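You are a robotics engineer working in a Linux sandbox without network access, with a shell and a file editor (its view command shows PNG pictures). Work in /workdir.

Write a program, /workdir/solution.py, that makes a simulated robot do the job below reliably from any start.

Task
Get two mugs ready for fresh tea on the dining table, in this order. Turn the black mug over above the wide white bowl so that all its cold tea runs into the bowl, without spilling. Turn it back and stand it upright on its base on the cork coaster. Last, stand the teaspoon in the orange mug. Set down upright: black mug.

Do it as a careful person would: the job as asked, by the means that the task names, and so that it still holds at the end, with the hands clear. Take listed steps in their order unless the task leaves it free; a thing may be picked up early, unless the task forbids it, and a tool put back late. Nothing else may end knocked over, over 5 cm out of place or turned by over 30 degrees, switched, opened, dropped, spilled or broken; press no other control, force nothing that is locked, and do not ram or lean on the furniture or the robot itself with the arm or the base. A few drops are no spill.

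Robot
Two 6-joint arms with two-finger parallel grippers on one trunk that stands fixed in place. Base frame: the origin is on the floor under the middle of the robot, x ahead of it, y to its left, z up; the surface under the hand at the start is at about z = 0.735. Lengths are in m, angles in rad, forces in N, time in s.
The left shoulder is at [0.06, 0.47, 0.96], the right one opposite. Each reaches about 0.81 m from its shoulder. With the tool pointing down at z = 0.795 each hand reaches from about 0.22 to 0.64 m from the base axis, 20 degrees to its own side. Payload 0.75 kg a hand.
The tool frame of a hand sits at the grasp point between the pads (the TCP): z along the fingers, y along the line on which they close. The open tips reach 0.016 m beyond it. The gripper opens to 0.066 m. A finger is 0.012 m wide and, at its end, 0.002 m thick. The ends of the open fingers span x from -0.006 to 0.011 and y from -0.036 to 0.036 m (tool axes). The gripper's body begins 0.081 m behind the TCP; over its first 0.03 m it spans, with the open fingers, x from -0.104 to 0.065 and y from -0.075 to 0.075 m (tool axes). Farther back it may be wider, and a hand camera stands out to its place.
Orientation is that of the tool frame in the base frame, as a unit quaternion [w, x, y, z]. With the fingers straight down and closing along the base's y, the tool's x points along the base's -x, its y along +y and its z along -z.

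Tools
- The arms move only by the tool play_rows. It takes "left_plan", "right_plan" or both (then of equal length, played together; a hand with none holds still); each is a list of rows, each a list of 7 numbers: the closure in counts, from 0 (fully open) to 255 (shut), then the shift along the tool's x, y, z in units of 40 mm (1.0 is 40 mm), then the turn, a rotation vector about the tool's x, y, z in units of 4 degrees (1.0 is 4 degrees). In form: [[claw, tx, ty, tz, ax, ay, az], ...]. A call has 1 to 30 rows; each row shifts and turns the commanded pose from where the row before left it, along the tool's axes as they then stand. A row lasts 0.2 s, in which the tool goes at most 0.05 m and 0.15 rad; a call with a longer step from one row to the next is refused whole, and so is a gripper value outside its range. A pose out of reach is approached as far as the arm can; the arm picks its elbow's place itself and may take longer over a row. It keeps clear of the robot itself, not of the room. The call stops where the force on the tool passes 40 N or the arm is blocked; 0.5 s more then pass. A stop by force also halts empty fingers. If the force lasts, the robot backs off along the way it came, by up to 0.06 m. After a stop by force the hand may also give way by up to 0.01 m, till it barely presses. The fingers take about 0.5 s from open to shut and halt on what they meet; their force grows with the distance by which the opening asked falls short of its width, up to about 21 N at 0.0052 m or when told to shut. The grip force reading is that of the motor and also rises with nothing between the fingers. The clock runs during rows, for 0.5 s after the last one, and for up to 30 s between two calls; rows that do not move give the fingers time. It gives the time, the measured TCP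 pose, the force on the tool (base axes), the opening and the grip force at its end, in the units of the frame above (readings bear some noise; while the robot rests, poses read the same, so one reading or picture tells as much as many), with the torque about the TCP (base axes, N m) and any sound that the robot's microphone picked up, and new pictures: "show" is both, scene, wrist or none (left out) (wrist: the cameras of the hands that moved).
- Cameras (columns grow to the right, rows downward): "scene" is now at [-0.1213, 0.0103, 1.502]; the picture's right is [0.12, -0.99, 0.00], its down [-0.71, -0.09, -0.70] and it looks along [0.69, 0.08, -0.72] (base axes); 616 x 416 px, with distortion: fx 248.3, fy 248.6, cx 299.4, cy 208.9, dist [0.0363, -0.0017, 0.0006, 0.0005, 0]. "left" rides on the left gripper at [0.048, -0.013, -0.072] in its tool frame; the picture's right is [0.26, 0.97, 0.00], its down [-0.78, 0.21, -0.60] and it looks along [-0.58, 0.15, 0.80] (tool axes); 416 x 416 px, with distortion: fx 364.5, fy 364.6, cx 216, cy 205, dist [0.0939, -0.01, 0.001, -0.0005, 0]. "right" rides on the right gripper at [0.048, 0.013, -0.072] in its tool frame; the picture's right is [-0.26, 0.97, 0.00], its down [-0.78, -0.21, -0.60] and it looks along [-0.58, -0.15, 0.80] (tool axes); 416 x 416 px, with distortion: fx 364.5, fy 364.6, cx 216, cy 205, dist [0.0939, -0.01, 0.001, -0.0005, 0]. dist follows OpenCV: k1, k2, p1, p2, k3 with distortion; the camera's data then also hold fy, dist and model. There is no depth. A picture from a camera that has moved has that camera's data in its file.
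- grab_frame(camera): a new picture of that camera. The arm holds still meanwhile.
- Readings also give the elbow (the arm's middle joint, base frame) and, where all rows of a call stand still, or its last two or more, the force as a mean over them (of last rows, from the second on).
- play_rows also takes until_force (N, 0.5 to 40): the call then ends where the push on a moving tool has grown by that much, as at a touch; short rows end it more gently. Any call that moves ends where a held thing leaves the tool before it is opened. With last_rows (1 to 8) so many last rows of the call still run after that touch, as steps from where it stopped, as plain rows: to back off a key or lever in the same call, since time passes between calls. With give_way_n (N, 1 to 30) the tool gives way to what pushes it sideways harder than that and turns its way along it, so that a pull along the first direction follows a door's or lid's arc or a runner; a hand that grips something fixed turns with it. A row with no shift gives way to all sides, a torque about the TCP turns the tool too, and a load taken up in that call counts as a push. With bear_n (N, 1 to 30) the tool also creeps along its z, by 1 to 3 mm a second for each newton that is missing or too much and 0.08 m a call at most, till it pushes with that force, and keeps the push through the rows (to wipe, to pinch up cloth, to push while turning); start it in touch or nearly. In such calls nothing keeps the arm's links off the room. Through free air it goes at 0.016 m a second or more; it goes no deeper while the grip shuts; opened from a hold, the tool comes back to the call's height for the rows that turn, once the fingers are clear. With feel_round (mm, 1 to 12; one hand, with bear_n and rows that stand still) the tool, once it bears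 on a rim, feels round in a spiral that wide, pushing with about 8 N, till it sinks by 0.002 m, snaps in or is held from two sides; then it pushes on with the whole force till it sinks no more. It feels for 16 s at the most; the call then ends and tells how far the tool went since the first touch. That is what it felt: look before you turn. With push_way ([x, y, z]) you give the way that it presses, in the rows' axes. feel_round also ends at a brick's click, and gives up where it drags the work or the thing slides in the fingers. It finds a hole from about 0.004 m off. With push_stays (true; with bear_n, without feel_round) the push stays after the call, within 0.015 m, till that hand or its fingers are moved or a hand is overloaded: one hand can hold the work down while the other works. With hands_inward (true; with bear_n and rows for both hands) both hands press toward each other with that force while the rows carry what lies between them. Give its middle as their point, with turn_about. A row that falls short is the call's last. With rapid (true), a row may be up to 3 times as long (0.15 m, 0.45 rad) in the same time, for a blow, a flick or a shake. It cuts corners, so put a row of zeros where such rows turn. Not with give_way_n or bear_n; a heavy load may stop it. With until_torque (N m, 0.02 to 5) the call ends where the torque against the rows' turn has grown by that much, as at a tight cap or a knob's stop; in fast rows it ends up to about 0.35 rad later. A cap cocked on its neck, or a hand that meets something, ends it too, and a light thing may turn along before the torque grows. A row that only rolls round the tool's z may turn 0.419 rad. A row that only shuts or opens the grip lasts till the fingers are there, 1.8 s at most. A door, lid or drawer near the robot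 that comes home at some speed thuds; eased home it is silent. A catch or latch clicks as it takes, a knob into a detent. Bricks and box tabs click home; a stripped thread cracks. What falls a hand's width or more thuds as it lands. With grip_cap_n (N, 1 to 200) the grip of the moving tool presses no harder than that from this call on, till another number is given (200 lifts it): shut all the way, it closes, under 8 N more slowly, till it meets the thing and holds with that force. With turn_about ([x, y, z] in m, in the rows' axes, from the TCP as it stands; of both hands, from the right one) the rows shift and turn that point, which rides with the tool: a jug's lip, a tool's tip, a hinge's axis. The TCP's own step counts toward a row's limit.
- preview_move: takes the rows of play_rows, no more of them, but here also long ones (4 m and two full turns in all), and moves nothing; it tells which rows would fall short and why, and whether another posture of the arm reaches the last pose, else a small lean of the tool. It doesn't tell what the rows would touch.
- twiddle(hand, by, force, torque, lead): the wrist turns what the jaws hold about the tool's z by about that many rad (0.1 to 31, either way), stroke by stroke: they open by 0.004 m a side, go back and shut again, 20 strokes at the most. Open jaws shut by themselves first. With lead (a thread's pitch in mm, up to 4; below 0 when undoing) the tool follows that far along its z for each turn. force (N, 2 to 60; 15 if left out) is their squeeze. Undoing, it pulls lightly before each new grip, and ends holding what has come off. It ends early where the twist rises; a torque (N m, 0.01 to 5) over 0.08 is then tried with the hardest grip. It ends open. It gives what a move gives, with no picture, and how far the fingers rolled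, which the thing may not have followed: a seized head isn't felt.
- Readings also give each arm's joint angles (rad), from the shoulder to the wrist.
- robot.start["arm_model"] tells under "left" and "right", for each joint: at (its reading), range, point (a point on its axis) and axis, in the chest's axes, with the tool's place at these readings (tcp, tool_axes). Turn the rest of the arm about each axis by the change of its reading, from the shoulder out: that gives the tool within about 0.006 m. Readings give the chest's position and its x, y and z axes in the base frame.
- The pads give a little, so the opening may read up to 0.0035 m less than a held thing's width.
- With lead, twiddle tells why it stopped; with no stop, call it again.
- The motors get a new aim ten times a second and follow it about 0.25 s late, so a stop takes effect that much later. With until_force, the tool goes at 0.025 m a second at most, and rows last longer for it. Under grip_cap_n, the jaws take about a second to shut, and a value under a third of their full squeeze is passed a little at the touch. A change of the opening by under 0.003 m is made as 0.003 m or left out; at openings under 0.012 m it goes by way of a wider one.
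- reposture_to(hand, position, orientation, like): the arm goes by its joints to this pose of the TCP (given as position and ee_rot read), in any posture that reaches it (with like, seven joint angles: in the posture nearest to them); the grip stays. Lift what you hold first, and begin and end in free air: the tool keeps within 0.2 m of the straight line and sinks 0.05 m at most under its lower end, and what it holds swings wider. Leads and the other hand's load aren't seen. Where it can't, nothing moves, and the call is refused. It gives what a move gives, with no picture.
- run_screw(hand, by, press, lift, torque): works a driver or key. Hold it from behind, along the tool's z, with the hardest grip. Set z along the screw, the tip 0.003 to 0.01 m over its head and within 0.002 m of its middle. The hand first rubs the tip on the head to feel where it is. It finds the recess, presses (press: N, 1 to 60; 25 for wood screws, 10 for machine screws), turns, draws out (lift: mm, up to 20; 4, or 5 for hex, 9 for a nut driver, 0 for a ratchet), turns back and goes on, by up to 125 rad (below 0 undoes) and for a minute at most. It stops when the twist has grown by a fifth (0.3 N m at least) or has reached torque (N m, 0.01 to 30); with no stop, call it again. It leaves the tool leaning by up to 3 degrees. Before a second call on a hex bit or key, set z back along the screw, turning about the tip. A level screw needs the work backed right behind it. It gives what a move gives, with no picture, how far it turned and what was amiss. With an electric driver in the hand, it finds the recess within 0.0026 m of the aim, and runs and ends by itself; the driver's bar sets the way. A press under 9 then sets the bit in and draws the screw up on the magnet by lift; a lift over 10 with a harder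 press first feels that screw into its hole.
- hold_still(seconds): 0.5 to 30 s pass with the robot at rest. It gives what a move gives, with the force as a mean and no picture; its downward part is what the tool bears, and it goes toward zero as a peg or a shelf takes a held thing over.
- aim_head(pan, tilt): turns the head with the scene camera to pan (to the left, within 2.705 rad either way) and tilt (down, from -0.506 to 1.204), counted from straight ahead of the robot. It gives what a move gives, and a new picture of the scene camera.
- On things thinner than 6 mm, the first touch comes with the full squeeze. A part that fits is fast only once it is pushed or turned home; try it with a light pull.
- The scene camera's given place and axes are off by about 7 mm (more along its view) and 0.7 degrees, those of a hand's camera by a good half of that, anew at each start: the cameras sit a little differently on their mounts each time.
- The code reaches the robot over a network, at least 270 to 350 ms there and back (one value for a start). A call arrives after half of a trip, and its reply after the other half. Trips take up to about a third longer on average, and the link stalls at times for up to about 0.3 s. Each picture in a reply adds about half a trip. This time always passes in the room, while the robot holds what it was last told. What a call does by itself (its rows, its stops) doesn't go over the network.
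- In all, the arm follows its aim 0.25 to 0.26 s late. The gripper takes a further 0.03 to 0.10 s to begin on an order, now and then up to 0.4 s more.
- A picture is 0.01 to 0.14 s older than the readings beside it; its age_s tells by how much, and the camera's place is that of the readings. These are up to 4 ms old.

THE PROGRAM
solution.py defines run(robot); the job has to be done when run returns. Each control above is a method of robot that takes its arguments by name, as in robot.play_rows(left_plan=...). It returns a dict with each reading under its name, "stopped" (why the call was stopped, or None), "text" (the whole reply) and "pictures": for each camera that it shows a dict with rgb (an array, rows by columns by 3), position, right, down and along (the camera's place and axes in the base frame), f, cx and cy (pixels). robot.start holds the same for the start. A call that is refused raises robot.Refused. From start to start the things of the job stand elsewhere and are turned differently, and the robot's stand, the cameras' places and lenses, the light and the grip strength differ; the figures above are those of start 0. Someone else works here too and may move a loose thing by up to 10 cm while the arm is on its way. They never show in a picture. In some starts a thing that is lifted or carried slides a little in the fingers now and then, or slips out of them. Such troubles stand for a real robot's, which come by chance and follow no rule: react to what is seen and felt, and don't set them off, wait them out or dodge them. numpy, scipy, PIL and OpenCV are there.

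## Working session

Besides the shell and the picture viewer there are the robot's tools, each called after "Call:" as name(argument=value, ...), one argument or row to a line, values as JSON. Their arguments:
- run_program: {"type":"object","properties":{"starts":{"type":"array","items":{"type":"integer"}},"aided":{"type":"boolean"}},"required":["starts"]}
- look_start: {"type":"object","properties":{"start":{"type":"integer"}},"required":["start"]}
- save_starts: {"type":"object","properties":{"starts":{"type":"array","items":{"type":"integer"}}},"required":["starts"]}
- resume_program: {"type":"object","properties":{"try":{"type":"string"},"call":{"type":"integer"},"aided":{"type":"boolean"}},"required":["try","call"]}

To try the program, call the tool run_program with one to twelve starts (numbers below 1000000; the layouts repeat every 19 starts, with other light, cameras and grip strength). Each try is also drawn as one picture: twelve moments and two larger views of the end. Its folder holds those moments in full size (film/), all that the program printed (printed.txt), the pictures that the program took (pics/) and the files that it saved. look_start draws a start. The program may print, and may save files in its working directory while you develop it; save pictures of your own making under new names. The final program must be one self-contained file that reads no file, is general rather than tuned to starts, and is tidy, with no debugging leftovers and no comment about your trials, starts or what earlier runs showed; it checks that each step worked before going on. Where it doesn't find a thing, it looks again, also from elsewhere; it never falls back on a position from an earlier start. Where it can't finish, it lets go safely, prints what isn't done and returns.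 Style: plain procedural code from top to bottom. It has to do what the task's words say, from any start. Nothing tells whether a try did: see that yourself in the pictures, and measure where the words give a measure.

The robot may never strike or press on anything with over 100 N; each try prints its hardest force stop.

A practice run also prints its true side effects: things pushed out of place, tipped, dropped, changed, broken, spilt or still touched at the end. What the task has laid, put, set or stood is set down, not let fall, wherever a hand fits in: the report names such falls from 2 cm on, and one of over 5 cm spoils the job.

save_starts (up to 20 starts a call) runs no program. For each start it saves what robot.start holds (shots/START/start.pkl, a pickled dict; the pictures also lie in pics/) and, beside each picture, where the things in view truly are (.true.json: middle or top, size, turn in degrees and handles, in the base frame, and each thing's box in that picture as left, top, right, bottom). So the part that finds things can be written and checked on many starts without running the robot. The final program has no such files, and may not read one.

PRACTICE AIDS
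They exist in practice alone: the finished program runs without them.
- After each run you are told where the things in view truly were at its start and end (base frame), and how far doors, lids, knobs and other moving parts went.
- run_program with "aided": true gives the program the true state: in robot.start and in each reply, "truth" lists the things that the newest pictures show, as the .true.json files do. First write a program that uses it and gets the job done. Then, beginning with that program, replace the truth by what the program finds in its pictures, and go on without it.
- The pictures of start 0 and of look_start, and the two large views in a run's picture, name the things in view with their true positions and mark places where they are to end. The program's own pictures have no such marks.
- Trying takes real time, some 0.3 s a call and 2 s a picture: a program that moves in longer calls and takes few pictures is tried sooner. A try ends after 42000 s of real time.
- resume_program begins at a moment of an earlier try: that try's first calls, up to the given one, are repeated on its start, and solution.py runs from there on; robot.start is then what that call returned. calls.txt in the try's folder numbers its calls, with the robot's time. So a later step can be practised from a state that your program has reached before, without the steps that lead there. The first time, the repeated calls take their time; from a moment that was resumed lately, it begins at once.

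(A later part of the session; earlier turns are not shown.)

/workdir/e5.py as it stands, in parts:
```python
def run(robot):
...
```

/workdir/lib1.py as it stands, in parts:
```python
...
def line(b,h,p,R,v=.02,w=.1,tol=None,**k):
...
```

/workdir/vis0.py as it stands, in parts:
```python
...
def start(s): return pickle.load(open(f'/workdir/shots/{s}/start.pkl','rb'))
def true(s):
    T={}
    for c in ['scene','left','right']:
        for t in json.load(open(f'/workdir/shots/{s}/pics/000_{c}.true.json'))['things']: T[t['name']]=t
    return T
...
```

View /workdir/v/m.png

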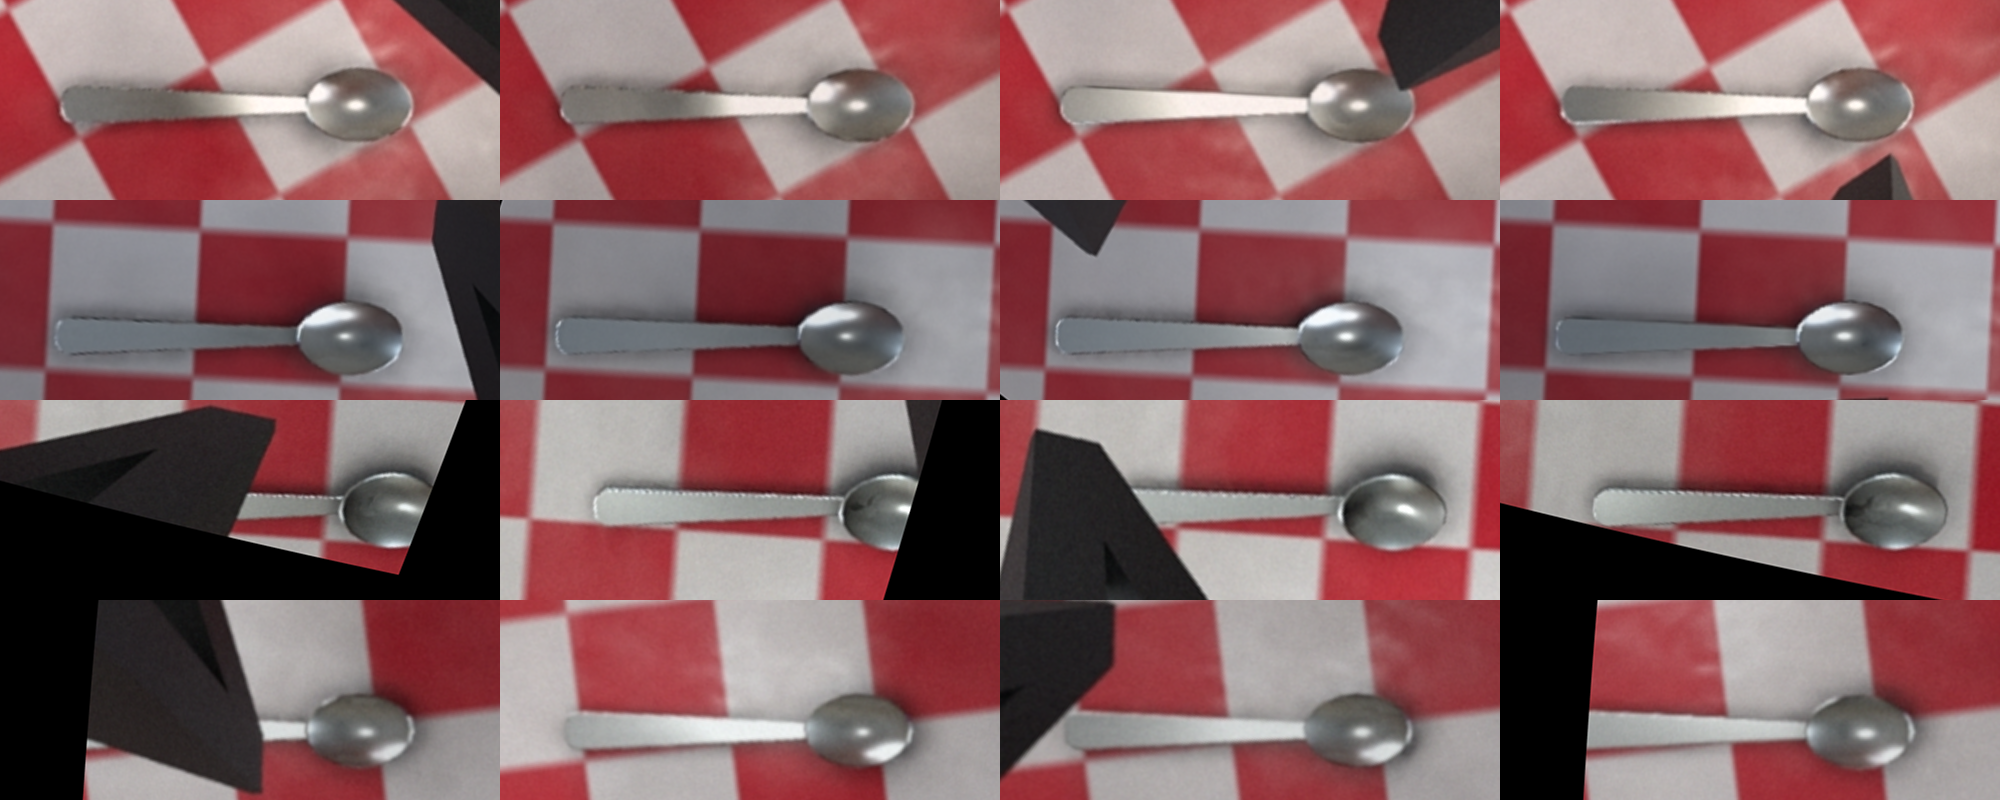

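```bash
cd /workdir && cat > src/a.py <<'E'
"""Empty the black mug into the bowl, stand it on the coaster, stand the teaspoon in the orange mug.

The squares of the tablecloth serve as a calibration target: every picture is aligned to them, and
the hand cameras' true places give the offsets of the arms' joint readings. The left hand pinches
the black mug by its rim; the right hand takes the teaspoon by the end of its handle.
"""
import cv2
import numpy as np
from scipy import ndimage
from scipy.optimize import least_squares
from scipy.spatial.transform import Rotation

rad = np.radians

# The things of the job (m): radius and height of the round ones, and the outline of the teaspoon.
TABLE = 0.735
SQUARE = 0.06
SIZE = {"black mug": (0.039, 0.092), "orange mug": (0.043, 0.105), "bowl": (0.088, 0.076), "coaster": (0.047, 0.006)}
SPOON_HALF = 0.069
WORK_AREA = (0.22, 0.78, -0.54, 0.54)

# The arms: shoulder, sense of the rolling joints, links, joint ranges and the play that friction leaves.
HANDS = ("left", "right")
SHOULDER = {"left": np.array([0.06, 0.47, 0.96]), "right": np.array([0.06, -0.47, 0.96])}
SENSE = {"left": -1, "right": 1}
UPPER_ARM, FOREARM, HAND, CRANK = 0.3059, 0.3, 0.1997, 0.1974
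LOWEST = np.array([-3.054, -1.815, 0.035, -3.054, -1.8326, -3.054])
HIGHEST = np.array([3.054, 1.2217, 3.1067, 3.054, 2.199, 3.054])
PLAY = rad([0.15, 1.0, 0.5, 0.45, 0.45, 0.45])
FINGERTIP = np.array([0.0025, 0.0, 0.016])
UP = np.array([0.0, 0.0, 1.0])

# What the program knows so far; run() fills it.
S = {}


# ---------------------------------------------------------------- geometry of the arms

def rot_y(angle):
    c, s = np.cos(angle), np.sin(angle)
    return np.array([[c, 0, s], [0, 1, 0], [-s, 0, c]])


def rot_z(angle):
    c, s = np.cos(angle), np.sin(angle)
    return np.array([[c, -s, 0], [s, c, 0], [0, 0, 1]])


def to_vector(R):
    return Rotation.from_matrix(R).as_rotvec()


def to_matrix(vector):
    return Rotation.from_rotvec(vector).as_matrix()


def wrap(angle):
    return (angle + np.pi) % (2 * np.pi) - np.pi


def heading(angle):
    return np.array([np.cos(angle), np.sin(angle), 0.0])


def tool_axes(azimuth, pitch, roll=0.0):
    """The tool points along azimuth and pitch below level; with a roll of pi its camera is on top."""
    return rot_z(azimuth) @ rot_y(np.pi / 2 + pitch) @ rot_z(roll)


def arm_points(hand, q):
    """Elbow, wrist and tool axes at the joint angles q."""
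    s = SENSE[hand]
    turn = rot_z(s * q[0])
    elbow = SHOULDER[hand] + turn @ rot_y(q[1] + CRANK)[:, 2] * UPPER_ARM
    fore = turn @ rot_y(q[1] + q[2])
    return elbow, elbow + fore[:, 2] * FOREARM, fore @ rot_z(s * q[3]) @ rot_y(q[4]) @ rot_z(s * q[5])


def forward(hand, q):
    _, wrist, R = arm_points(hand, q)
    return wrist + R[:, 2] * HAND, R


def inverse(hand, p, R):
    """Joint angles for a pose, with the wrist bent forward. Beyond reach, the arm is stretched toward it."""
    s = SENSE[hand]
    w = p - R[:, 2] * HAND - SHOULDER[hand]
    azimuth, slope = np.arctan2(w[1], w[0]), np.arctan2(np.hypot(w[0], w[1]), w[2])
    d = np.clip(np.linalg.norm(w), 0.05, UPPER_ARM + FOREARM - 0.004)
    upper = slope - np.arccos((UPPER_ARM ** 2 + d * d - FOREARM ** 2) / (2 * UPPER_ARM * d))
    fore = slope + np.arccos((FOREARM ** 2 + d * d - UPPER_ARM ** 2) / (2 * FOREARM * d))
    M = (rot_z(azimuth) @ rot_y(fore)).T @ R
    return np.array([s * azimuth, upper - CRANK, fore - upper + CRANK, s * np.arctan2(M[1, 2], M[0, 2]),
                     np.arccos(np.clip(M[2, 2], -1, 1)), s * np.arctan2(M[2, 1], -M[2, 0])])


def hand_balls(opening):
    """Spheres (x, y, z, radius in the tool frame) that cover the fingers (the first eight) and the gripper."""
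    fingers = [[0.0025, s * (opening / 2 + y), z, r] for y, z, r in
               ((0.001, 0.011, 0.007), (0.006, -0.004, 0.011), (0.013, -0.026, 0.017), (0.02, -0.055, 0.023)) for s in (-1, 1)]
    rail = [[0, y, -0.098, 0.026] for y in (-0.05, -0.017, 0.017, 0.05)]
    cameras = [[0.045, 0, -0.088, 0.028], [-0.055, 0, -0.105, 0.022], [-0.088, 0, -0.105, 0.028]]
    return np.array(fingers + rail + cameras + [[0, 0, z, 0.04] for z in (-0.135, -0.17, -0.2)])


def placed(balls, p, R):
    return np.c_[p + balls[:, :3] @ R.T, balls[:, 3]]


def joints(hand):
    """The joint angles as they truly are: the readings with their offsets."""
    return np.delete(np.array(S["reply"][hand + "_joint angles"]), 2) + S[hand]["offset"]


def pose(hand):
    p, R = forward(hand, joints(hand))
    return p + S[hand]["shift"], R


def joints_for(hand, p, R):
    return inverse(hand, p - S[hand]["shift"], R)


def read_pose(hand):
    w, x, y, z = S["reply"][hand + "_ee_rot"]
    return np.array(S["reply"][hand + "_position"]), Rotation.from_quat([x, y, z, w]).as_matrix()


def opening(hand):
    return S["reply"][hand + "_grip_width"]


# ---------------------------------------------------------------- cameras and their calibration

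def camera_of(picture):
    return dict(picture, position=np.array(picture["position"]),
                axes=np.stack([picture["right"], picture["down"], picture["along"]], 1))


def project(cam, points):
    """Pixel (column, row) of points in space."""
    c = (points - cam["position"]) @ cam["axes"]
    depth = np.maximum(c[..., 2], 1e-3)
    x, y = c[..., 0] / depth, c[..., 1] / depth
    k1, k2, p1, p2, _ = cam["dist"]
    r2 = np.minimum(x * x + y * y, 4)
    gain = 1 + k1 * r2 + k2 * r2 * r2
    return np.stack([cam["cx"] - 0.5 + cam["f"] * (x * gain + 2 * p1 * x * y + p2 * (r2 + 2 * x * x)),
                     cam["cy"] - 0.5 + cam["fy"] * (y * gain + p1 * (r2 + 2 * y * y) + 2 * p2 * x * y)], -1)


def sample(cam, image, points):
    """The values of an image at a 2-D array of points in space; zero outside the picture."""
    uv = np.clip(project(cam, points), -9, 2000).astype(np.float32)
    return cv2.remap(image, uv[..., 0], uv[..., 1], cv2.INTER_LINEAR)


def plane(area, z, step):
    x, y = np.meshgrid(np.arange(area[0], area[1], step), np.arange(area[2], area[3], step), indexing="ij")
    return np.stack([x, y, np.full_like(x, z)], -1)


def cloth_corners(cam):
    """Rays to the corners of the cloth's squares, and which of the two diagonals is white at each."""
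    step, area = 0.002, (0.05, 1.05, -0.7, 0.7)
    points = plane(area, TABLE, step)
    rgb = sample(cam, cam["rgb"].astype(np.float32), points)
    rays = points - cam["position"]
    usable = (rgb[..., 0] > 45) & (-rays[..., 2] > 0.33 * np.linalg.norm(rays, axis=-1))
    pale = cv2.blur((rgb[..., 1] + rgb[..., 2] + 10) / (2 * rgb[..., 0] + 10), (5, 5))
    a, b, c, d = [np.roll(pale, shift, (0, 1)) for shift in ((4, 4), (-4, -4), (4, -4), (-4, 4))]
    first, second = np.minimum(a, b) - np.maximum(c, d), np.minimum(c, d) - np.maximum(a, b)
    score = np.maximum(first, second) - 0.5 * np.maximum(abs(a - b), abs(c - d))
    score = cv2.GaussianBlur(score * cv2.erode(usable.astype(np.uint8), np.ones((13, 13))), (0, 0), 1)
    i, j = np.nonzero((score > 0.1) & (score == cv2.dilate(score, np.ones((15, 15)))))
    if len(i) == 0:
        return np.zeros((0, 3)), np.zeros(0)
    rough = np.stack([j, i], 1).astype(np.float32)
    fine = cv2.cornerSubPix(cv2.GaussianBlur(rgb[..., 1], (0, 0), 0.8), rough[:, None].copy(), (5, 5), (-1, -1), (3, 30, 0.01))[:, 0]
    keep = np.linalg.norm(fine - rough, axis=1) < 2.5
    rays = np.c_[area[0] + fine[:, 1] * step, area[2] + fine[:, 0] * step, np.full(len(i), TABLE)] - cam["position"]
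    return (rays / np.linalg.norm(rays, axis=1, keepdims=True))[keep], np.where(first[i, j] > second[i, j], 1, -1)[keep]


def align_to_cloth(cam, span):
    """The camera, turned (by up to span degrees) and shifted so that it sees the squares where they are, or None."""
    rays, signs = cloth_corners(cam)
    if len(rays) < 6:
        return None
    steps = rad(np.arange(-span, span + 0.1))
    turns = np.stack(np.meshgrid(steps, steps, steps), -1).reshape(-1, 3)
    turned = np.einsum("nij,kj->nki", to_matrix(turns), rays)
    slopes = turned[..., :2] / -turned[..., 2:]
    diagonals = np.stack([slopes[..., 0] + slopes[..., 1], slopes[..., 0] - slopes[..., 1]])
    lifts = np.linspace(-0.016, 0.016, 5)
    waves = np.array([(signs * np.exp(1j * np.pi * diagonals * (cam["position"][2] + lift - TABLE) / SQUARE)).sum(-1) for lift in lifts])
    i, k = np.unravel_index(abs(waves).sum(1).argmax(), (len(lifts), len(turns)))
    u, v = np.angle(waves[i, :, k]) * SQUARE / np.pi
    corner = cam["position"][:2] + np.array([u + v, u - v]) / 2
    origin = S.setdefault("origin", corner)
    e = origin - corner
    u, v = wrap(np.array([e[0] + e[1], e[0] - e[1]]) * np.pi / SQUARE) * SQUARE / np.pi
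    x = np.r_[turns[k], (u + v) / 2, (u - v) / 2, lifts[i]]
    for tolerance in (0.012, 0.006, 0.004):
        d, c = rays @ to_matrix(x[:3]).T, cam["position"] + x[3:]
        hits = c[:2] + d[:, :2] * (TABLE - c[2]) / d[:, 2:] - origin
        cells = np.round(hits / SQUARE)
        good = (np.linalg.norm(hits - cells * SQUARE, axis=1) < tolerance) & ((cells.sum(1) % 2 == 0) == (signs > 0))
        if good.sum() < max(6, 0.6 * len(rays)):
            return None
        corners = np.c_[origin + cells[good] * SQUARE, np.full(good.sum(), TABLE)]

        def misfit(x):
            d = corners - cam["position"] - x[3:]
            d /= np.linalg.norm(d, axis=1, keepdims=True)
            return np.r_[(d - rays[good] @ to_matrix(x[:3]).T).ravel() * cam["f"], x[3:] / 0.05]

        x = least_squares(misfit, x, loss="soft_l1", f_scale=0.3).x
    return dict(cam, position=cam["position"] + x[3:], axes=to_matrix(x[:3]) @ cam["axes"], corners=good.sum())


def fit_mount(hand):
    """Find where the hand's camera sits, from the outline of the open fingers in its pictures."""
    arm = S[hand]
    points, normals = [], []
    for s in (-1, 1):
        for back in np.linspace(0.003, 0.03, 8):
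            points += [[-0.0031 - 0.182 * back, s * 0.033, 0.016 - back],
                       [0.0084 + 0.145 * back, s * (0.0314 + 0.667 * back), 0.016 - back]]
            normals += [[-1, 0, 0.182], [0, s, 0.667]]
        points += [[x, s * 0.0322, 0.016] for x in np.linspace(-0.001, 0.0064, 4)]
        normals += [[0, 0, 1]] * 4
    points, normals = np.array(points), np.array(normals)
    image = cv2.GaussianBlur(np.log(arm["brightest"] + 25), (0, 0), 1)
    best = np.zeros(3)
    for step, count, gap in ((0.002, 9, 0.002), (0.0007, 3, 0.0008), (0.0002, 4, 0.0005)):
        steps = np.arange(-count, count + 1) * step
        shifts = best + np.stack(np.meshgrid(steps, steps, steps), -1).reshape(-1, 3)
        outside, inside = [sample(arm["camera"], image, points + s * gap * normals - shifts[:, None]) for s in (1, -1)]
        best = shifts[np.clip((outside - inside) * (inside > 3), -0.3, 0.8).mean(1).argmax()]
    arm["mount"] = arm["camera"]["position"] + best


def fit_arm(hand):
    """Find the joints' offsets and the shift of the base that explain where the hand's camera was seen to be."""
    arm = S[hand]
    spread = np.r_[rad([1, 0.4, 0.4, 4, 3, 4]), 0.012, 0.012, 0.003, rad([0.4, 0.4, 0.4])]

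    def misfit(x):
        errors = [x / spread]
        for q, cam in arm["sightings"]:
            p, R = forward(hand, q + x[:6])
            seen = cam["axes"] @ arm["camera"]["axes"].T
            weight = min(1, np.sqrt(cam["corners"] / 20))
            errors.append(weight * (p + x[6:9] + seen @ arm["mount"] - cam["position"]) / 0.001)
            errors.append(weight * (to_vector(R.T @ seen) - x[9:]) / rad(0.25))
        return np.concatenate(errors)

    x = least_squares(misfit, np.r_[arm["offset"], arm["shift"], 0, 0, 0], x_scale=spread, loss="soft_l1", f_scale=2).x
    arm["offset"], arm["shift"] = x[:6], x[6:9]


def make_view(cam, balls):
    """A picture's colours in terms that hold in any light, with the parts that the robot hides left out."""
    hidden = np.zeros(cam["rgb"].shape[:2], np.uint8)
    for ball in balls:
        depth = (ball[:3] - cam["position"]) @ cam["axes"][:, 2]
        column, row = project(cam, ball[:3])
        if depth > 0.02 and max(abs(column), abs(row)) < 2000:
            cv2.circle(hidden, (round(column), round(row)), round(cam["f"] * ball[3] / depth), 1, -1)
    rgb = cam["rgb"].astype(np.float32)
    points = plane(WORK_AREA, TABLE, 0.01)
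    colours = sample(cam, rgb * (1 - hidden[..., None]), points)[whiteness(points) > 0.99]
    colours = colours[colours[:, 1] > 0.5 * np.percentile(colours[:, 1], 99.5)]
    rgb = rgb / (np.median(colours, 0) if len(colours) > 10 else np.percentile(rgb, 85, (0, 1)) + 1)
    r, g, b = rgb.transpose(2, 0, 1)
    features = np.dstack([np.log(np.clip(r, 0.2, 1.15)), (r - g) / (r + 0.1), (g - b) / (r + 0.1), np.ones_like(r)])
    return dict(cam, features=(features * (1 - hidden[..., None])).astype(np.float32))


def whiteness(points):
    """How white the bare cloth is at points of the table: 1 on a white square, 0 on a red one."""
    wave = np.clip(np.sin(np.pi * (points[..., :2] - S["origin"]) / SQUARE) * SQUARE / np.pi / 0.003, -1, 1)
    return 0.5 + 0.5 * wave[..., 0] * wave[..., 1]


def picture_of(name):
    """The newest picture of a camera: the one in the last reply, or else a new one."""
    if name not in S["reply"].get("pictures", {}):
        S["reply"] = {**S["reply"], **S["robot"].grab_frame(camera=name)}
    return camera_of(S["reply"]["pictures"][name])


def scene_view():
    cam = picture_of("scene")
    cam = align_to_cloth(cam, 2) or cam
    balls = []
    for hand in HANDS:
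        elbow, wrist, _ = arm_points(hand, joints(hand))
        balls += list(placed(np.r_[hand_balls(opening(hand)), S[hand]["load"]], *pose(hand)))
        balls += [np.r_[a + t * (elbow - a), 0.04] for a in (SHOULDER[hand], wrist) for t in np.linspace(0, 1, 8)]
    return make_view(cam, balls)


def wrist_view(hand):
    """The hand camera's view. With open fingers, it also improves the calibration of that arm."""
    arm = S[hand]
    cam = picture_of(hand)
    is_open = opening(hand) > 0.0645
    if is_open:
        arm["brightest"] = np.maximum(arm["brightest"], cam["rgb"][..., 0].astype(np.float32))
        fit_mount(hand)
    p, R = pose(hand)
    cam = dict(cam, position=p + R @ arm["mount"], axes=R @ arm["camera"]["axes"])
    aligned = align_to_cloth(cam, 3 if len(arm["sightings"]) > 1 else 8) if is_open else None
    if aligned:
        arm["sightings"].append((joints(hand) - arm["offset"], aligned))
        fit_arm(hand)
        cam = aligned
        R = cam["axes"] @ arm["camera"]["axes"].T
        p = cam["position"] - R @ arm["mount"]
    return make_view(cam, placed(hand_balls(opening(hand))[:8], p, R))


def begin(robot):
    S.clear()
    S.update(robot=robot, reply=robot.start, things={})
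    align_to_cloth(camera_of(robot.start["pictures"]["scene"]), 2)
    for hand in HANDS:
        p, R = read_pose(hand)
        cam = camera_of(robot.start["pictures"][hand])
        cam.update(position=R.T @ (cam["position"] - p), axes=R.T @ cam["axes"])
        S[hand] = dict(camera=cam, mount=cam["position"], brightest=np.float32(0), sightings=[], offset=np.zeros(6),
                       shift=np.zeros(3), aim=(p, R), claw=0, sag=np.zeros(6), lean=np.zeros(6), load=np.zeros((0, 4)))


E
cat > src/b.py <<'E'
# ---------------------------------------------------------------- finding the things

LIGHT, RED, YELLOW, SEEN = range(4)
STEP = 0.001

# How each round thing looks. A line holds a feature, a height above the table, the radii of a
# level ring about the thing's axis, the range in which the feature lies there, and a weight.
LOOKS = {
    "black mug": [(LIGHT, 0.092, 0.036, 0.039, -9.0, -1.0, 2.0), (LIGHT, 0.092, 0.026, 0.033, -0.55, 9.0, 1.5),
                  (LIGHT, 0.092, 0.042, 0.047, -0.45, 9.0, 0.5), (RED, 0.092, 0.0, 0.033, -9.0, 0.12, 1.5)],
    "orange mug": [(YELLOW, 0.105, 0.0, 0.037, 0.22, 9.0, 2.0), (RED, 0.105, 0.0, 0.037, 0.35, 0.7, 1.0),
                   (YELLOW, 0.105, 0.044, 0.054, -9.0, 0.05, 1.0), (LIGHT, 0.105, 0.04, 0.043, -9.0, -0.8, 1.0),
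                   (YELLOW, 0.05, 0.0, 0.035, 0.2, 9.0, 1.0)],
    "bowl": [(RED, 0.076, 0.068, 0.085, -9.0, 0.05, 3.0), (LIGHT, 0.076, 0.068, 0.085, -0.3, 9.0, 1.0),
             (RED, 0.076, 0.089, 0.1, 0.25, 9.0, 1.0)],
    "coaster": [(YELLOW, 0.006, 0.0, 0.046, 0.18, 9.0, 2.0), (RED, 0.006, 0.0, 0.046, 0.1, 0.33, 1.0),
                (LIGHT, 0.006, 0.0, 0.046, -0.45, 9.0, 1.0), (YELLOW, 0.006, 0.049, 0.06, -9.0, 0.05, 1.5)],
}
SOFTNESS = {LIGHT: 0.5, RED: 0.15, YELLOW: 0.12}
ENOUGH = {"black mug": 0.0, "orange mug": 0.0, "bowl": 0.0, "coaster": 0.0, "teaspoon": 0.0}


def around(centre, reach):
    return centre[0] - reach, centre[0] + reach, centre[1] - reach, centre[1] + reach


def grown(area, margin):
    return area[0] - margin, area[1] + margin, area[2] - margin, area[3] + margin


def features_at(view, points):
    """Light, red, yellow and whether it is seen, for a 2-D array of points."""
    values = sample(view, view["features"], points)
    values[..., :SEEN] /= np.maximum(values[..., SEEN:], 1e-3)
    return values


def mean_under(shape, values, seen, unknown):
    """The mean of values under a shape, for each place of the shape. What is hidden counts a little, as unknown."""
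    shape = (shape / shape.sum()).astype(np.float32)
    weight = np.maximum(seen, 0.15)
    return cv2.filter2D(seen * values + (weight - seen) * unknown, -1, shape) / cv2.filter2D(weight, -1, shape)


def find_round(name, view, area=WORK_AREA):
    """The place that looks most like the named round thing, with a score of up to 1."""
    margin = round(max(line[3] for line in LOOKS[name]) / STEP)
    radii = np.hypot(*np.mgrid[-margin:margin + 1, -margin:margin + 1]) * STEP
    layers = {z: features_at(view, plane(grown(area, margin * STEP), TABLE + z, STEP)) for z in {line[1] for line in LOOKS[name]}}
    score = 0
    for feature, z, inner, outer, low, high, weight in LOOKS[name]:
        values = layers[z][..., feature]
        fits = 1 - np.clip(np.maximum(low - values, values - high) / SOFTNESS[feature], 0, 1)
        score = score + weight * mean_under((radii >= inner) & (radii <= outer), fits, layers[z][..., SEEN], 0.4)
    score = score[margin:-margin, margin:-margin] / sum(line[-1] for line in LOOKS[name])
    i, j = np.unravel_index(score.argmax(), score.shape)
    return dict(at=np.array([area[0] + i * STEP, area[2] + j * STEP, TABLE]), score=score[i, j])


def find_handle(name, view, at):
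    """The direction in which a mug's handle stands out: where its loop would cover dark pixels beside the body."""
    radius, height = SIZE[name]
    loop = np.array([[0.008, 0.84], [0.018, 0.85], [0.028, 0.82], [0.034, 0.72], [0.034, 0.6], [0.031, 0.48], [0.024, 0.36], [0.012, 0.27]])
    angles = rad(np.arange(-180, 180, 4))
    ways = np.array([heading(a) for a in angles])
    points = at + ways[:, None] * (radius + loop[:, :1]) + UP * height * loop[:, 1:]
    body = np.zeros(view["rgb"].shape[:2], np.float32)
    outline = project(view, np.concatenate([at + ways * (radius + 0.003) + UP * z for z in (0, height)]))
    cv2.fillConvexPoly(body, cv2.convexHull(np.clip(outline, -2000, 2000).round().astype(np.int32)), 1)
    values = features_at(view, points)
    counts = values[..., SEEN] * (1 - sample(view, body, points))
    dark = np.clip((-0.25 - values[..., LIGHT]) / 0.5, 0, 1) * (values[..., RED] < 0.4)
    score = (counts * dark + 0.05).sum(1) / (counts + 0.15).sum(1)
    return angles[ndimage.gaussian_filter1d(score, 1, mode="wrap").argmax()]


def spoon_shape(angle, step, margin):
    """The teaspoon's outline, widened by margin, with its bowl toward angle."""
    count = round(0.08 / step)
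    x, y = np.mgrid[-count:count + 1, -count:count + 1] * step
    along, across = x * np.cos(angle) + y * np.sin(angle), y * np.cos(angle) - x * np.sin(angle)
    handle = np.maximum(abs(across) - np.interp(along, [-0.06, 0.027], [0.0073, 0.0033]), abs(along + 0.02) - 0.049)
    bowl = (np.hypot((along - 0.048) / 0.021, across / 0.0145) - 1) * 0.016
    return np.clip(0.5 - (np.minimum(handle, bowl) - margin) / step, 0, 1).astype(np.float32)


def match_spoon(view, area, step, angles):
    """The best place and direction for the teaspoon's outline: greyer or darker inside than the cloth about it."""
    margin = round(0.08 / step)
    points = plane(grown(area, margin * step), TABLE + 0.004, step)
    values = features_at(view, points)
    below = view["position"] + (points - view["position"]) * (view["position"][2] - TABLE) / (view["position"][2] - TABLE - 0.004)
    grey = np.clip(1 - abs(values[..., RED]) / 0.35, 0, 1)
    dim = np.clip(-values[..., LIGHT] / 0.6, 0, 1)
    white = whiteness(below).astype(np.float32)
    odd = (1 - white) * grey + white * dim * grey
    best = dict(score=-1)
    for angle in angles:
        inside = spoon_shape(angle, step, 0)
        beside = spoon_shape(angle, step, 0.008) - spoon_shape(angle, step, 0.001)
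        score = mean_under(inside, odd, values[..., SEEN], 0.2) - mean_under(beside, odd, values[..., SEEN], 0.2)
        score = score[margin:-margin, margin:-margin]
        i, j = np.unravel_index(score.argmax(), score.shape)
        if score[i, j] > best["score"]:
            best = dict(at=np.array([area[0] + i * step, area[2] + j * step, TABLE]), angle=angle, score=score[i, j])
    return best


def find_spoon(view, area=WORK_AREA):
    rough = match_spoon(view, area, 0.002, rad(np.arange(0, 360, 5)))
    return match_spoon(view, around(rough["at"], 0.012), STEP, rough["angle"] + rad(np.arange(-5, 5.1)))


E
cat > d1.py <<'E'
import pickle,sys,time,json
exec(open('src/a.py').read()+open('src/b.py').read())
np.set_printoptions(precision=1,suppress=True,linewidth=190)
class Fake:
    def __init__(s,st): s.start=st
def truth(r): return {t['name']:t for t in (r['truth']['things'] if isinstance(r['truth'],dict) else r['truth'])}
NM={'black mug':'coffee mug','orange mug':'autumn mug','bowl':'noodle bowl','coaster':'cork coaster','teaspoon':'teaspoon'}
def true_at(T,n):
    t=T[NM[n]]; y=rad(t['yaw']); return np.array(t['centre'][:2])-(.0195*heading(y)[:2] if 'mug' in n else 0)
def true_start(s):
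    T={}
    for c in ['scene','left','right']:
        for t in json.load(open(f'/workdir/shots/{s}/pics/000_{c}.true.json'))['things']: T[t['name']]=t
    return T
E
cat > t14.py <<'E'
exec(open('d1.py').read())
for s in (1,11,12,16):
    L=pickle.load(open(f'runs/006_start{s}/log.pkl','rb')); begin(Fake(L[0][2])); T=truth(L[0][2])
    for l in L:
        S['reply']=l[2]
        for h in HANDS:
            if h in l[2].get('pictures',{}):
                t=time.time(); n=len(S[h]['sightings']); p0=pose(h)[0]; wrist_view(h)
                if s==11: print(h,len(S[h]['sightings'])-n,round(time.time()-t,2),(pose(h)[0]-p0)*1e3,np.degrees(S[h]['offset']),S[h]['shift']*1e3,(S[h]['mount']-S[h]['camera']['position'])*1e3)
    for h in HANDS:
        arm=S[h]; E=[]
        for q,cam in arm['sightings']:
            p,R=forward(h,q+arm['offset']); seen=cam['axes']@arm['camera']['axes'].T
            E.append(np.r_[(p+arm['shift']+seen@arm['mount']-cam['position'])*1e3,np.degrees(to_vector(R.T@seen))])
        def misfit(x):
            errors=[]
            for q,cam in arm['sightings']:
                p,R=forward(h,q+x[:6]); seen=cam['axes']@arm['camera']['axes'].T
                errors+=[(p+x[6:9]+seen@(arm['mount']+x[12:])-cam['position'])/.001,(to_vector(R.T@seen)-x[9:12])/rad(.25)]
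            return np.r_[np.concatenate(errors),x/np.r_[rad([1,.4,.4,4,3,4]),.012,.012,.003,rad([.4,.4,.4]),.01,.01,.01]]
        x=least_squares(misfit,np.zeros(15),loss='soft_l1',f_scale=2).x
        print(s,h,len(E),'rms',np.sqrt(np.mean(np.square(E),0)),'off',np.degrees(arm['offset']),arm['shift']*1e3,'free mount',x[12:]*1e3,x[6:9]*1e3)
E
python t14.py
```

```text
1 left 13 rms [1.1 0.8 0.7 0.2 0.2 0.1] off [ 0.8  0.3 -0.3 -2.6 -1.7 -1.1] [ -5.5 -10.4   2.2] free mount [ 1.5 -1.  -2.2] [ -4.3 -11.   -0.8]
1 right 11 rms [1.  0.5 0.6 0.2 0.1 0.1] off [-0.6 -0.2 -0.2  3.1  1.7 -3.8] [  7.9 -14.2   2. ] free mount [ 0.9 -0.3 -1.9] [  8.6 -13.5   0.2]
left 1 0.2 [ 11.4 -20.3   8.2] [-0.2 -0.4 -0.3  1.3 -2.4  2.8] [  8.5 -11.3   3.6] [-8.5  2.  14. ]
right 1 0.18 [ 22.1 -10.2   1.3] [-0.3 -0.  -0.  -4.   0.5 -1. ] [11.4  1.2  0.6] [-1.  -1.7 -1.4]
left 1 0.13 [0.8 0.3 0.1] [-0.4 -0.4 -0.4  1.4 -2.3  2.7] [  8.3 -12.1   3.6] [-8.5  2.  14. ]
left 1 0.09 [ 1.7  3.7 -6.1] [-0.4 -0.1 -0.1  1.1 -2.6  2.6] [ 9.1 -9.6  0.9] [-5.8 -1.3  8. ]
left 1 0.08 [ 0.2 -0.2 -0.4] [-0.3 -0.1 -0.2  0.9 -2.2  2.8] [10.3 -9.9  0.7] [-5.8 -1.3  8. ]
left 1 0.09 [0.2 0.1 0. ] [-0.4 -0.1 -0.2  0.9 -2.2  2.6] [  9.6 -10.5   0.5] [-5.8 -1.3  8. ]
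left 1 0.09 [-0.   0.1 -0. ] [-0.4 -0.  -0.2  0.9 -2.3  2.7] [  9.8 -10.4   0.7] [-5.8 -1.3  8. ]
left 1 0.1 [ 0.1 -0.3  0.1] [-0.3 -0.1 -0.2  0.9 -2.3  2.7] [ 10.1 -10.2   0.5] [-5.8 -1.3  8. ]
left 1 0.1 [0.  0.1 0.1] [-0.4 -0.1 -0.2  0.9 -2.3  2.7] [ 10.  -10.1   0.6] [-5.8 -1.3  8. ]
left 1 0.11 [-0.4  1.  -1.6] [-0.2  0.   0.   0.9 -2.7  2.8] [10.3 -8.9  2.6] [-5.8 -1.3  8. ]
left 1 0.12 [-0.3  0.1 -0.2] [-0.1  0.1  0.   0.8 -2.8  2.9] [10.5 -8.2  2.8] [-5.7 -1.3  8. ]
left 1 0.12 [ 0.2  0.2 -0. ] [-0.2  0.1  0.   0.8 -2.8  2.8] [10.3 -8.4  2.8] [-5.7 -1.3  8. ]
left 1 0.13 [ 0.1 -0.1  0. ] [-0.2  0.1  0.   0.9 -2.8  2.8] [10.3 -8.4  2.8] [-5.7 -1.3  8. ]
left 1 0.13 [0.1 0.1 0.1] [-0.2  0.1  0.   0.8 -2.8  2.8] [10.4 -8.5  3. ] [-5.7 -1.3  8. ]
right 1 0.12 [2.  0.  0.4] [ 0.4  0.  -0.1 -3.9  0.4 -0.2] [15.7 -3.1  0.9] [-0.9 -1.7 -1.6]
right 1 0.08 [ 0.5 -0.   0.1] [ 0.7  0.  -0.1 -3.9  0.3  0.1] [17.  -4.8  1.1] [-0.9 -1.7 -1.6]
right 1 0.08 [ 0.1 -0.6  0. ] [ 0.7  0.  -0.  -3.8  0.4  0.1] [17.6 -4.8  1.6] [-0.9 -1.7 -1.6]
right 1 0.09 [ 0.4 -0.7 -0.4] [ 0.8 -0.1  0.1 -3.7  0.5  0.2] [19.1 -5.6  1.1] [-0.9 -1.7 -1.6]
right 1 0.09 [ 0.1 -0.5  0.1] [ 0.6 -0.   0.  -3.7  0.4  0.1] [18.1 -5.3  1.4] [-0.9 -1.7 -1.6]
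right 1 0.1 [-0.3  1.6 -0.1] [ 1.1 -0.   0.1 -3.7  0.4  0.5] [20.1 -7.2  1.8] [-0.9 -1.7 -1.6]
right 1 0.1 [-0.1  0.5 -0.3] [ 1.2  0.   0.1 -3.7  0.4  0.6] [20.6 -7.7  2. ] [-0.9 -1.7 -1.6]
right 1 0.11 [-0.1  0.2 -0.3] [ 1.2  0.1  0.1 -3.7  0.3  0.6] [20.6 -7.7  2.2] [-0.9 -1.7 -1.8]
right 1 0.11 [-0.1 -0.5 -0.5] [ 1.1  0.   0.2 -3.7  0.2  0.5] [20.  -7.3  1.8] [-0.7 -1.5 -2.2]
right 1 0.12 [-0.  0.  0.] [ 1.1  0.   0.2 -3.7  0.2  0.5] [19.9 -7.3  1.8] [-0.7 -1.5 -2.2]
11 left 13 rms [0.9 0.7 0.5 0.6 0.2 0.1] off [-0.2  0.1  0.   0.8 -2.8  2.8] [10.4 -8.5  3. ] free mount [ 1.5  0.1 -2.4] [11.  -9.5  0.1]
11 right 11 rms [0.7 1.1 0.6 0.3 0.3 0.1] off [ 1.1  0.   0.2 -3.7  0.2  0.5] [19.9 -7.3  1.8] free mount [ 0.8  0.9 -0.8] [20.2 -7.4  1.1]
12 left 13 rms [1.3 0.9 0.8 0.3 0.1 0.1] off [ 1.4  0.3 -0.1 -4.8 -0.   5.5] [ 6.4 -2.5  3. ] free mount [ 2.1 -0.8 -2.5] [ 7.7 -2.9 -0.3]
12 right 11 rms [0.5 1.2 0.8 0.1 0.3 0.1] off [-0.6 -0.3  0.   2.6  2.1 -0. ] [15.6 -2.7  1.3] free mount [0.2 0.2 0.6] [15.4 -2.8  1.9]
16 left 13 rms [0.9 0.7 0.5 0.1 0.2 0.1] off [ 0.9  0.2  0.  -3.8  2.8  1. ] [-5.2  2.   2.2] free mount [ 1.3 -0.5 -1.8] [-4.3  1.3 -0.4]
16 right 11 rms [0.9 0.9 1.2 0.2 0.4 0.1] off [-0.6  0.1 -0.1  1.9 -1.6  2.4] [-21.7   4.5   2. ] free mount [ 1.6  0.9 -2.5] [-20.8   4.9  -0.7]
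```

```bash
cd /workdir && sed -i 's/s \* 0.033, 0.016 - back/s * 0.0336, 0.016 - back/; s/s \* (0.0314 + 0.667/s * (0.032 + 0.667/; s/s \* 0.0322, 0.016/s * 0.0328, 0.016/; s/align_to_cloth(cam, 2) or cam/align_to_cloth(cam, 3) or cam/; s/\["scene"\]), 2)/["scene"]), 3)/' src/a.py && cat > t15.py <<'E'
exec(open('d1.py').read())
def test(tag,T):
    t0=time.time(); v=scene_view(); F={n:find_round(n,v) for n in LOOKS}; t1=time.time(); F['teaspoon']=find_spoon(v); t2=time.time()
    E={n:(F[n]['at'][:2]-true_at(T,n))*1e3 for n in F}; m=np.median(list(E.values()),0); o=f'{tag} {t1-t0:.1f} {t2-t1:.1f} off{m}'
    for n in F:
        o+=f" |{n[:3]} {F[n]['score']:.2f} {E[n]-m}"
        if 'mug' in n: o+=f" h{np.degrees(wrap(find_handle(n,v,F[n]['at'])-rad(T[NM[n]]['yaw']))):.0f}"
    o+=f" a{np.degrees(wrap(F['teaspoon']['angle']-rad(T['teaspoon']['yaw']+90))):.0f}"
    print(o)
for s in (1,11,12,16):
    L=pickle.load(open(f'runs/006_start{s}/log.pkl','rb')); begin(Fake(L[0][2])); T=truth(L[0][2]); S['reply']=L[3][2]; test(f'p{s}',T)
for s in range(19):
    begin(Fake(pickle.load(open(f'shots/{s}/start.pkl','rb')))); test(s,true_start(s))
E
python t15.py
```

```text
p1 1.1 1.9 off[ 2.5 -9.9] |bla 0.82 [0. 0.] h-2 |ora 0.86 [0.2 0.3] h-176 |bow 0.91 [-0.5 -1.1] |coa 0.97 [-1.5 -0.1] |tea 0.52 [0.5 2.9] a-2
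p11 1.1 1.8 off[ 19.7 -11. ] |bla 0.81 [ 0.  -0.6] h-3 |ora 0.87 [ 0.1 -1.1] h0 |bow 0.89 [-0.7  1. ] |coa 0.99 [-1.7  0. ] |tea 0.54 [0.3 0. ] a-2
p12 1.1 1.8 off[6.  0.7] |bla 0.79 [1.3 0. ] h-2 |ora 0.88 [ 0.5 -0.6] h-2 |bow 0.89 [-1.   2.3] |coa 0.99 [ 0.  -0.7] |tea 0.46 [0.  0.3] a1
p16 1.1 1.9 off[-14.   5.] |bla 0.72 [1.4 2. ] h2 |ora 0.88 [-1.3 -0.4] h1 |bow 0.91 [1. 2.] |coa 0.99 [-2.  0.] |tea 0.51 [ 0. -2.] a3
0 1.0 1.8 off[1.  5.4] |bla 0.72 [-2.2 -0.8] h14 |ora 0.84 [0.7 0. ] h0 |bow 0.90 [-5.   0.6] |coa 0.98 [ 0.  -0.4] |tea 0.51 [402.  169.6] a-78
1 1.1 1.8 off[ 2.5 -9.6] |bla 0.80 [ 0.  -1.3] h-2 |ora 0.81 [0.2 0. ] h-32 |bow 0.91 [-0.5 -0.4] |coa 0.89 [-2.5  0.6] |tea 0.49 [375.5  21.6] a-117
2 1.1 1.9 off[-1.  1.] |bla 0.68 [116.9 -49.5] h21 |ora 0.82 [-2.5  0.5] h0 |bow 0.89 [0. 0.] |coa 0.97 [-1. -0.] |tea 0.50 [325. 623.] a-123
3 1.1 1.8 off[10.9 -1. ] |bla 0.75 [ 0.5 -1. ] h-2 |ora 0.86 [ 0.  -2.1] h-2 |bow 0.90 [-4.9  0. ] |coa 0.98 [-0.9  0. ] |tea 0.58 [4.1 1. ] a-3
4 1.0 1.8 off[ 5.8 -8. ] |bla 0.73 [ 0.  -4.9] h60 |ora 0.65 [-382.4  716. ] h30 |bow 0.84 [-3.8  0. ] |coa 0.98 [ 0.2 -1. ] |tea 0.54 [360.2 131. ] a-56
5 1.0 1.9 off[5.  2.6] |bla 0.67 [0.1 0. ] h3 |ora 0.65 [-361.2  765. ] h30 |bow 0.88 [-3.  -3.6] |coa 0.99 [ 0.  -0.6] |tea 0.50 [308.  214.4] a109
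6 1.1 1.8 off[ -5.7 -11. ] |bla 0.78 [0.  0.3] h1 |ora 0.83 [-1.6 -0.6] h27 |bow 0.88 [0.7 0. ] |coa 0.97 [-1.3 -1. ] |tea 0.50 [183.7 657. ] a159
7 1.0 1.8 off[-3.4  9. ] |bla 0.73 [0.  1.7] h2 |ora 0.84 [-1.4 -0.4] h144 |bow 0.88 [-5.6  0. ] |coa 0.80 [  28.4 -496. ] |tea 0.56 [3.4 3. ] a-3
8 1.0 1.8 off[-0.5 -2. ] |bla 0.73 [0.9 0.7] h2 |ora 0.85 [ 0.  -1.3] h-4 |bow 0.85 [-4.5 -5. ] |coa 0.91 [-2.5  0. ] |tea 0.46 [410.5 348. ] a-106
9 1.0 1.7 off[ 5. -3.] |bla 0.74 [ 0.  -0.5] h4 |ora 0.67 [-4.6 -4.1] h99 |bow 0.89 [4. 1.] |coa 0.91 [-2.  0.] |tea 0.45 [271. 339.] a-69
10 1.0 1.7 off[ 18.  -23.7] |bla 0.76 [0.1 0. ] h2 |ora 0.81 [0.  0.2] h0 |bow 0.82 [-0.  -0.3] |coa 0.86 [-0.  -0.3] |tea 0.49 [408.   13.7] a52
11 1.0 1.7 off[ 19.7 -11. ] |bla 0.75 [ 0.  -0.6] h-3 |ora 0.83 [0.1 0.9] h172 |bow 0.89 [-1.7  1. ] |coa 0.80 [  -1.7 -543. ] |tea 0.53 [0.3 0. ] a-2
12 1.0 1.8 off[6. 3.] |bla 0.77 [ 1.3 -2.3] h-6 |ora 0.67 [-61.5  18.1] h54 |bow 0.90 [-1.  0.] |coa 0.99 [ 0. -3.] |tea 0.56 [425. 326.] a-2
13 1.0 1.8 off[ 1.1 -7.9] |bla 0.77 [2.1 0. ] h-2 |ora 0.79 [ 0.  -2.2] h-52 |bow 0.90 [-5.1  0.9] |coa 0.94 [-2.1 -0.1] |tea 0.55 [403.9  42.9] a-106
14 1.0 1.7 off[-3.5 14.7] |bla 0.76 [  0.  -14.1] h-180 |ora 0.77 [6.5 0. ] h-170 |bow 0.90 [ -3.5 -11.7] |coa 0.76 [-363.5  216.3] |tea 0.58 [371.5 365.3] a-116
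15 1.1 1.8 off[ -1. -17.] |bla 0.67 [ 327.3 -618.8] h-165 |ora 0.64 [-336.7  779.7] h-148 |bow 0.91 [-1.  3.] |coa 0.98 [ 0. -0.] |tea 0.61 [5. 0.] a-1
16 1.1 1.8 off[-14.   5.] |bla 0.71 [1.4 2. ] h2 |ora 0.87 [-1.3 -0.4] h65 |bow 0.91 [0. 2.] |coa 0.99 [-2.  0.] |tea 0.50 [ 0. -2.] a3
17 1.1 1.8 off[-25.1  12. ] |bla 0.81 [ 0.  -0.5] h19 |ora 0.67 [-386.6  773.7] h13 |bow 0.88 [2.1 0. ] |coa 0.76 [-371.9  247. ] |tea 0.54 [309.1 -96. ] a-147
18 1.0 1.8 off[-1.  -7.7] |bla 0.75 [1.3 0. ] h-124 |ora 0.66 [-336.9  734.4] h18 |bow 0.88 [0.  0.7] |coa 0.98 [-3.  -0.3] |tea 0.65 [ 2.  -1.3] a0
```

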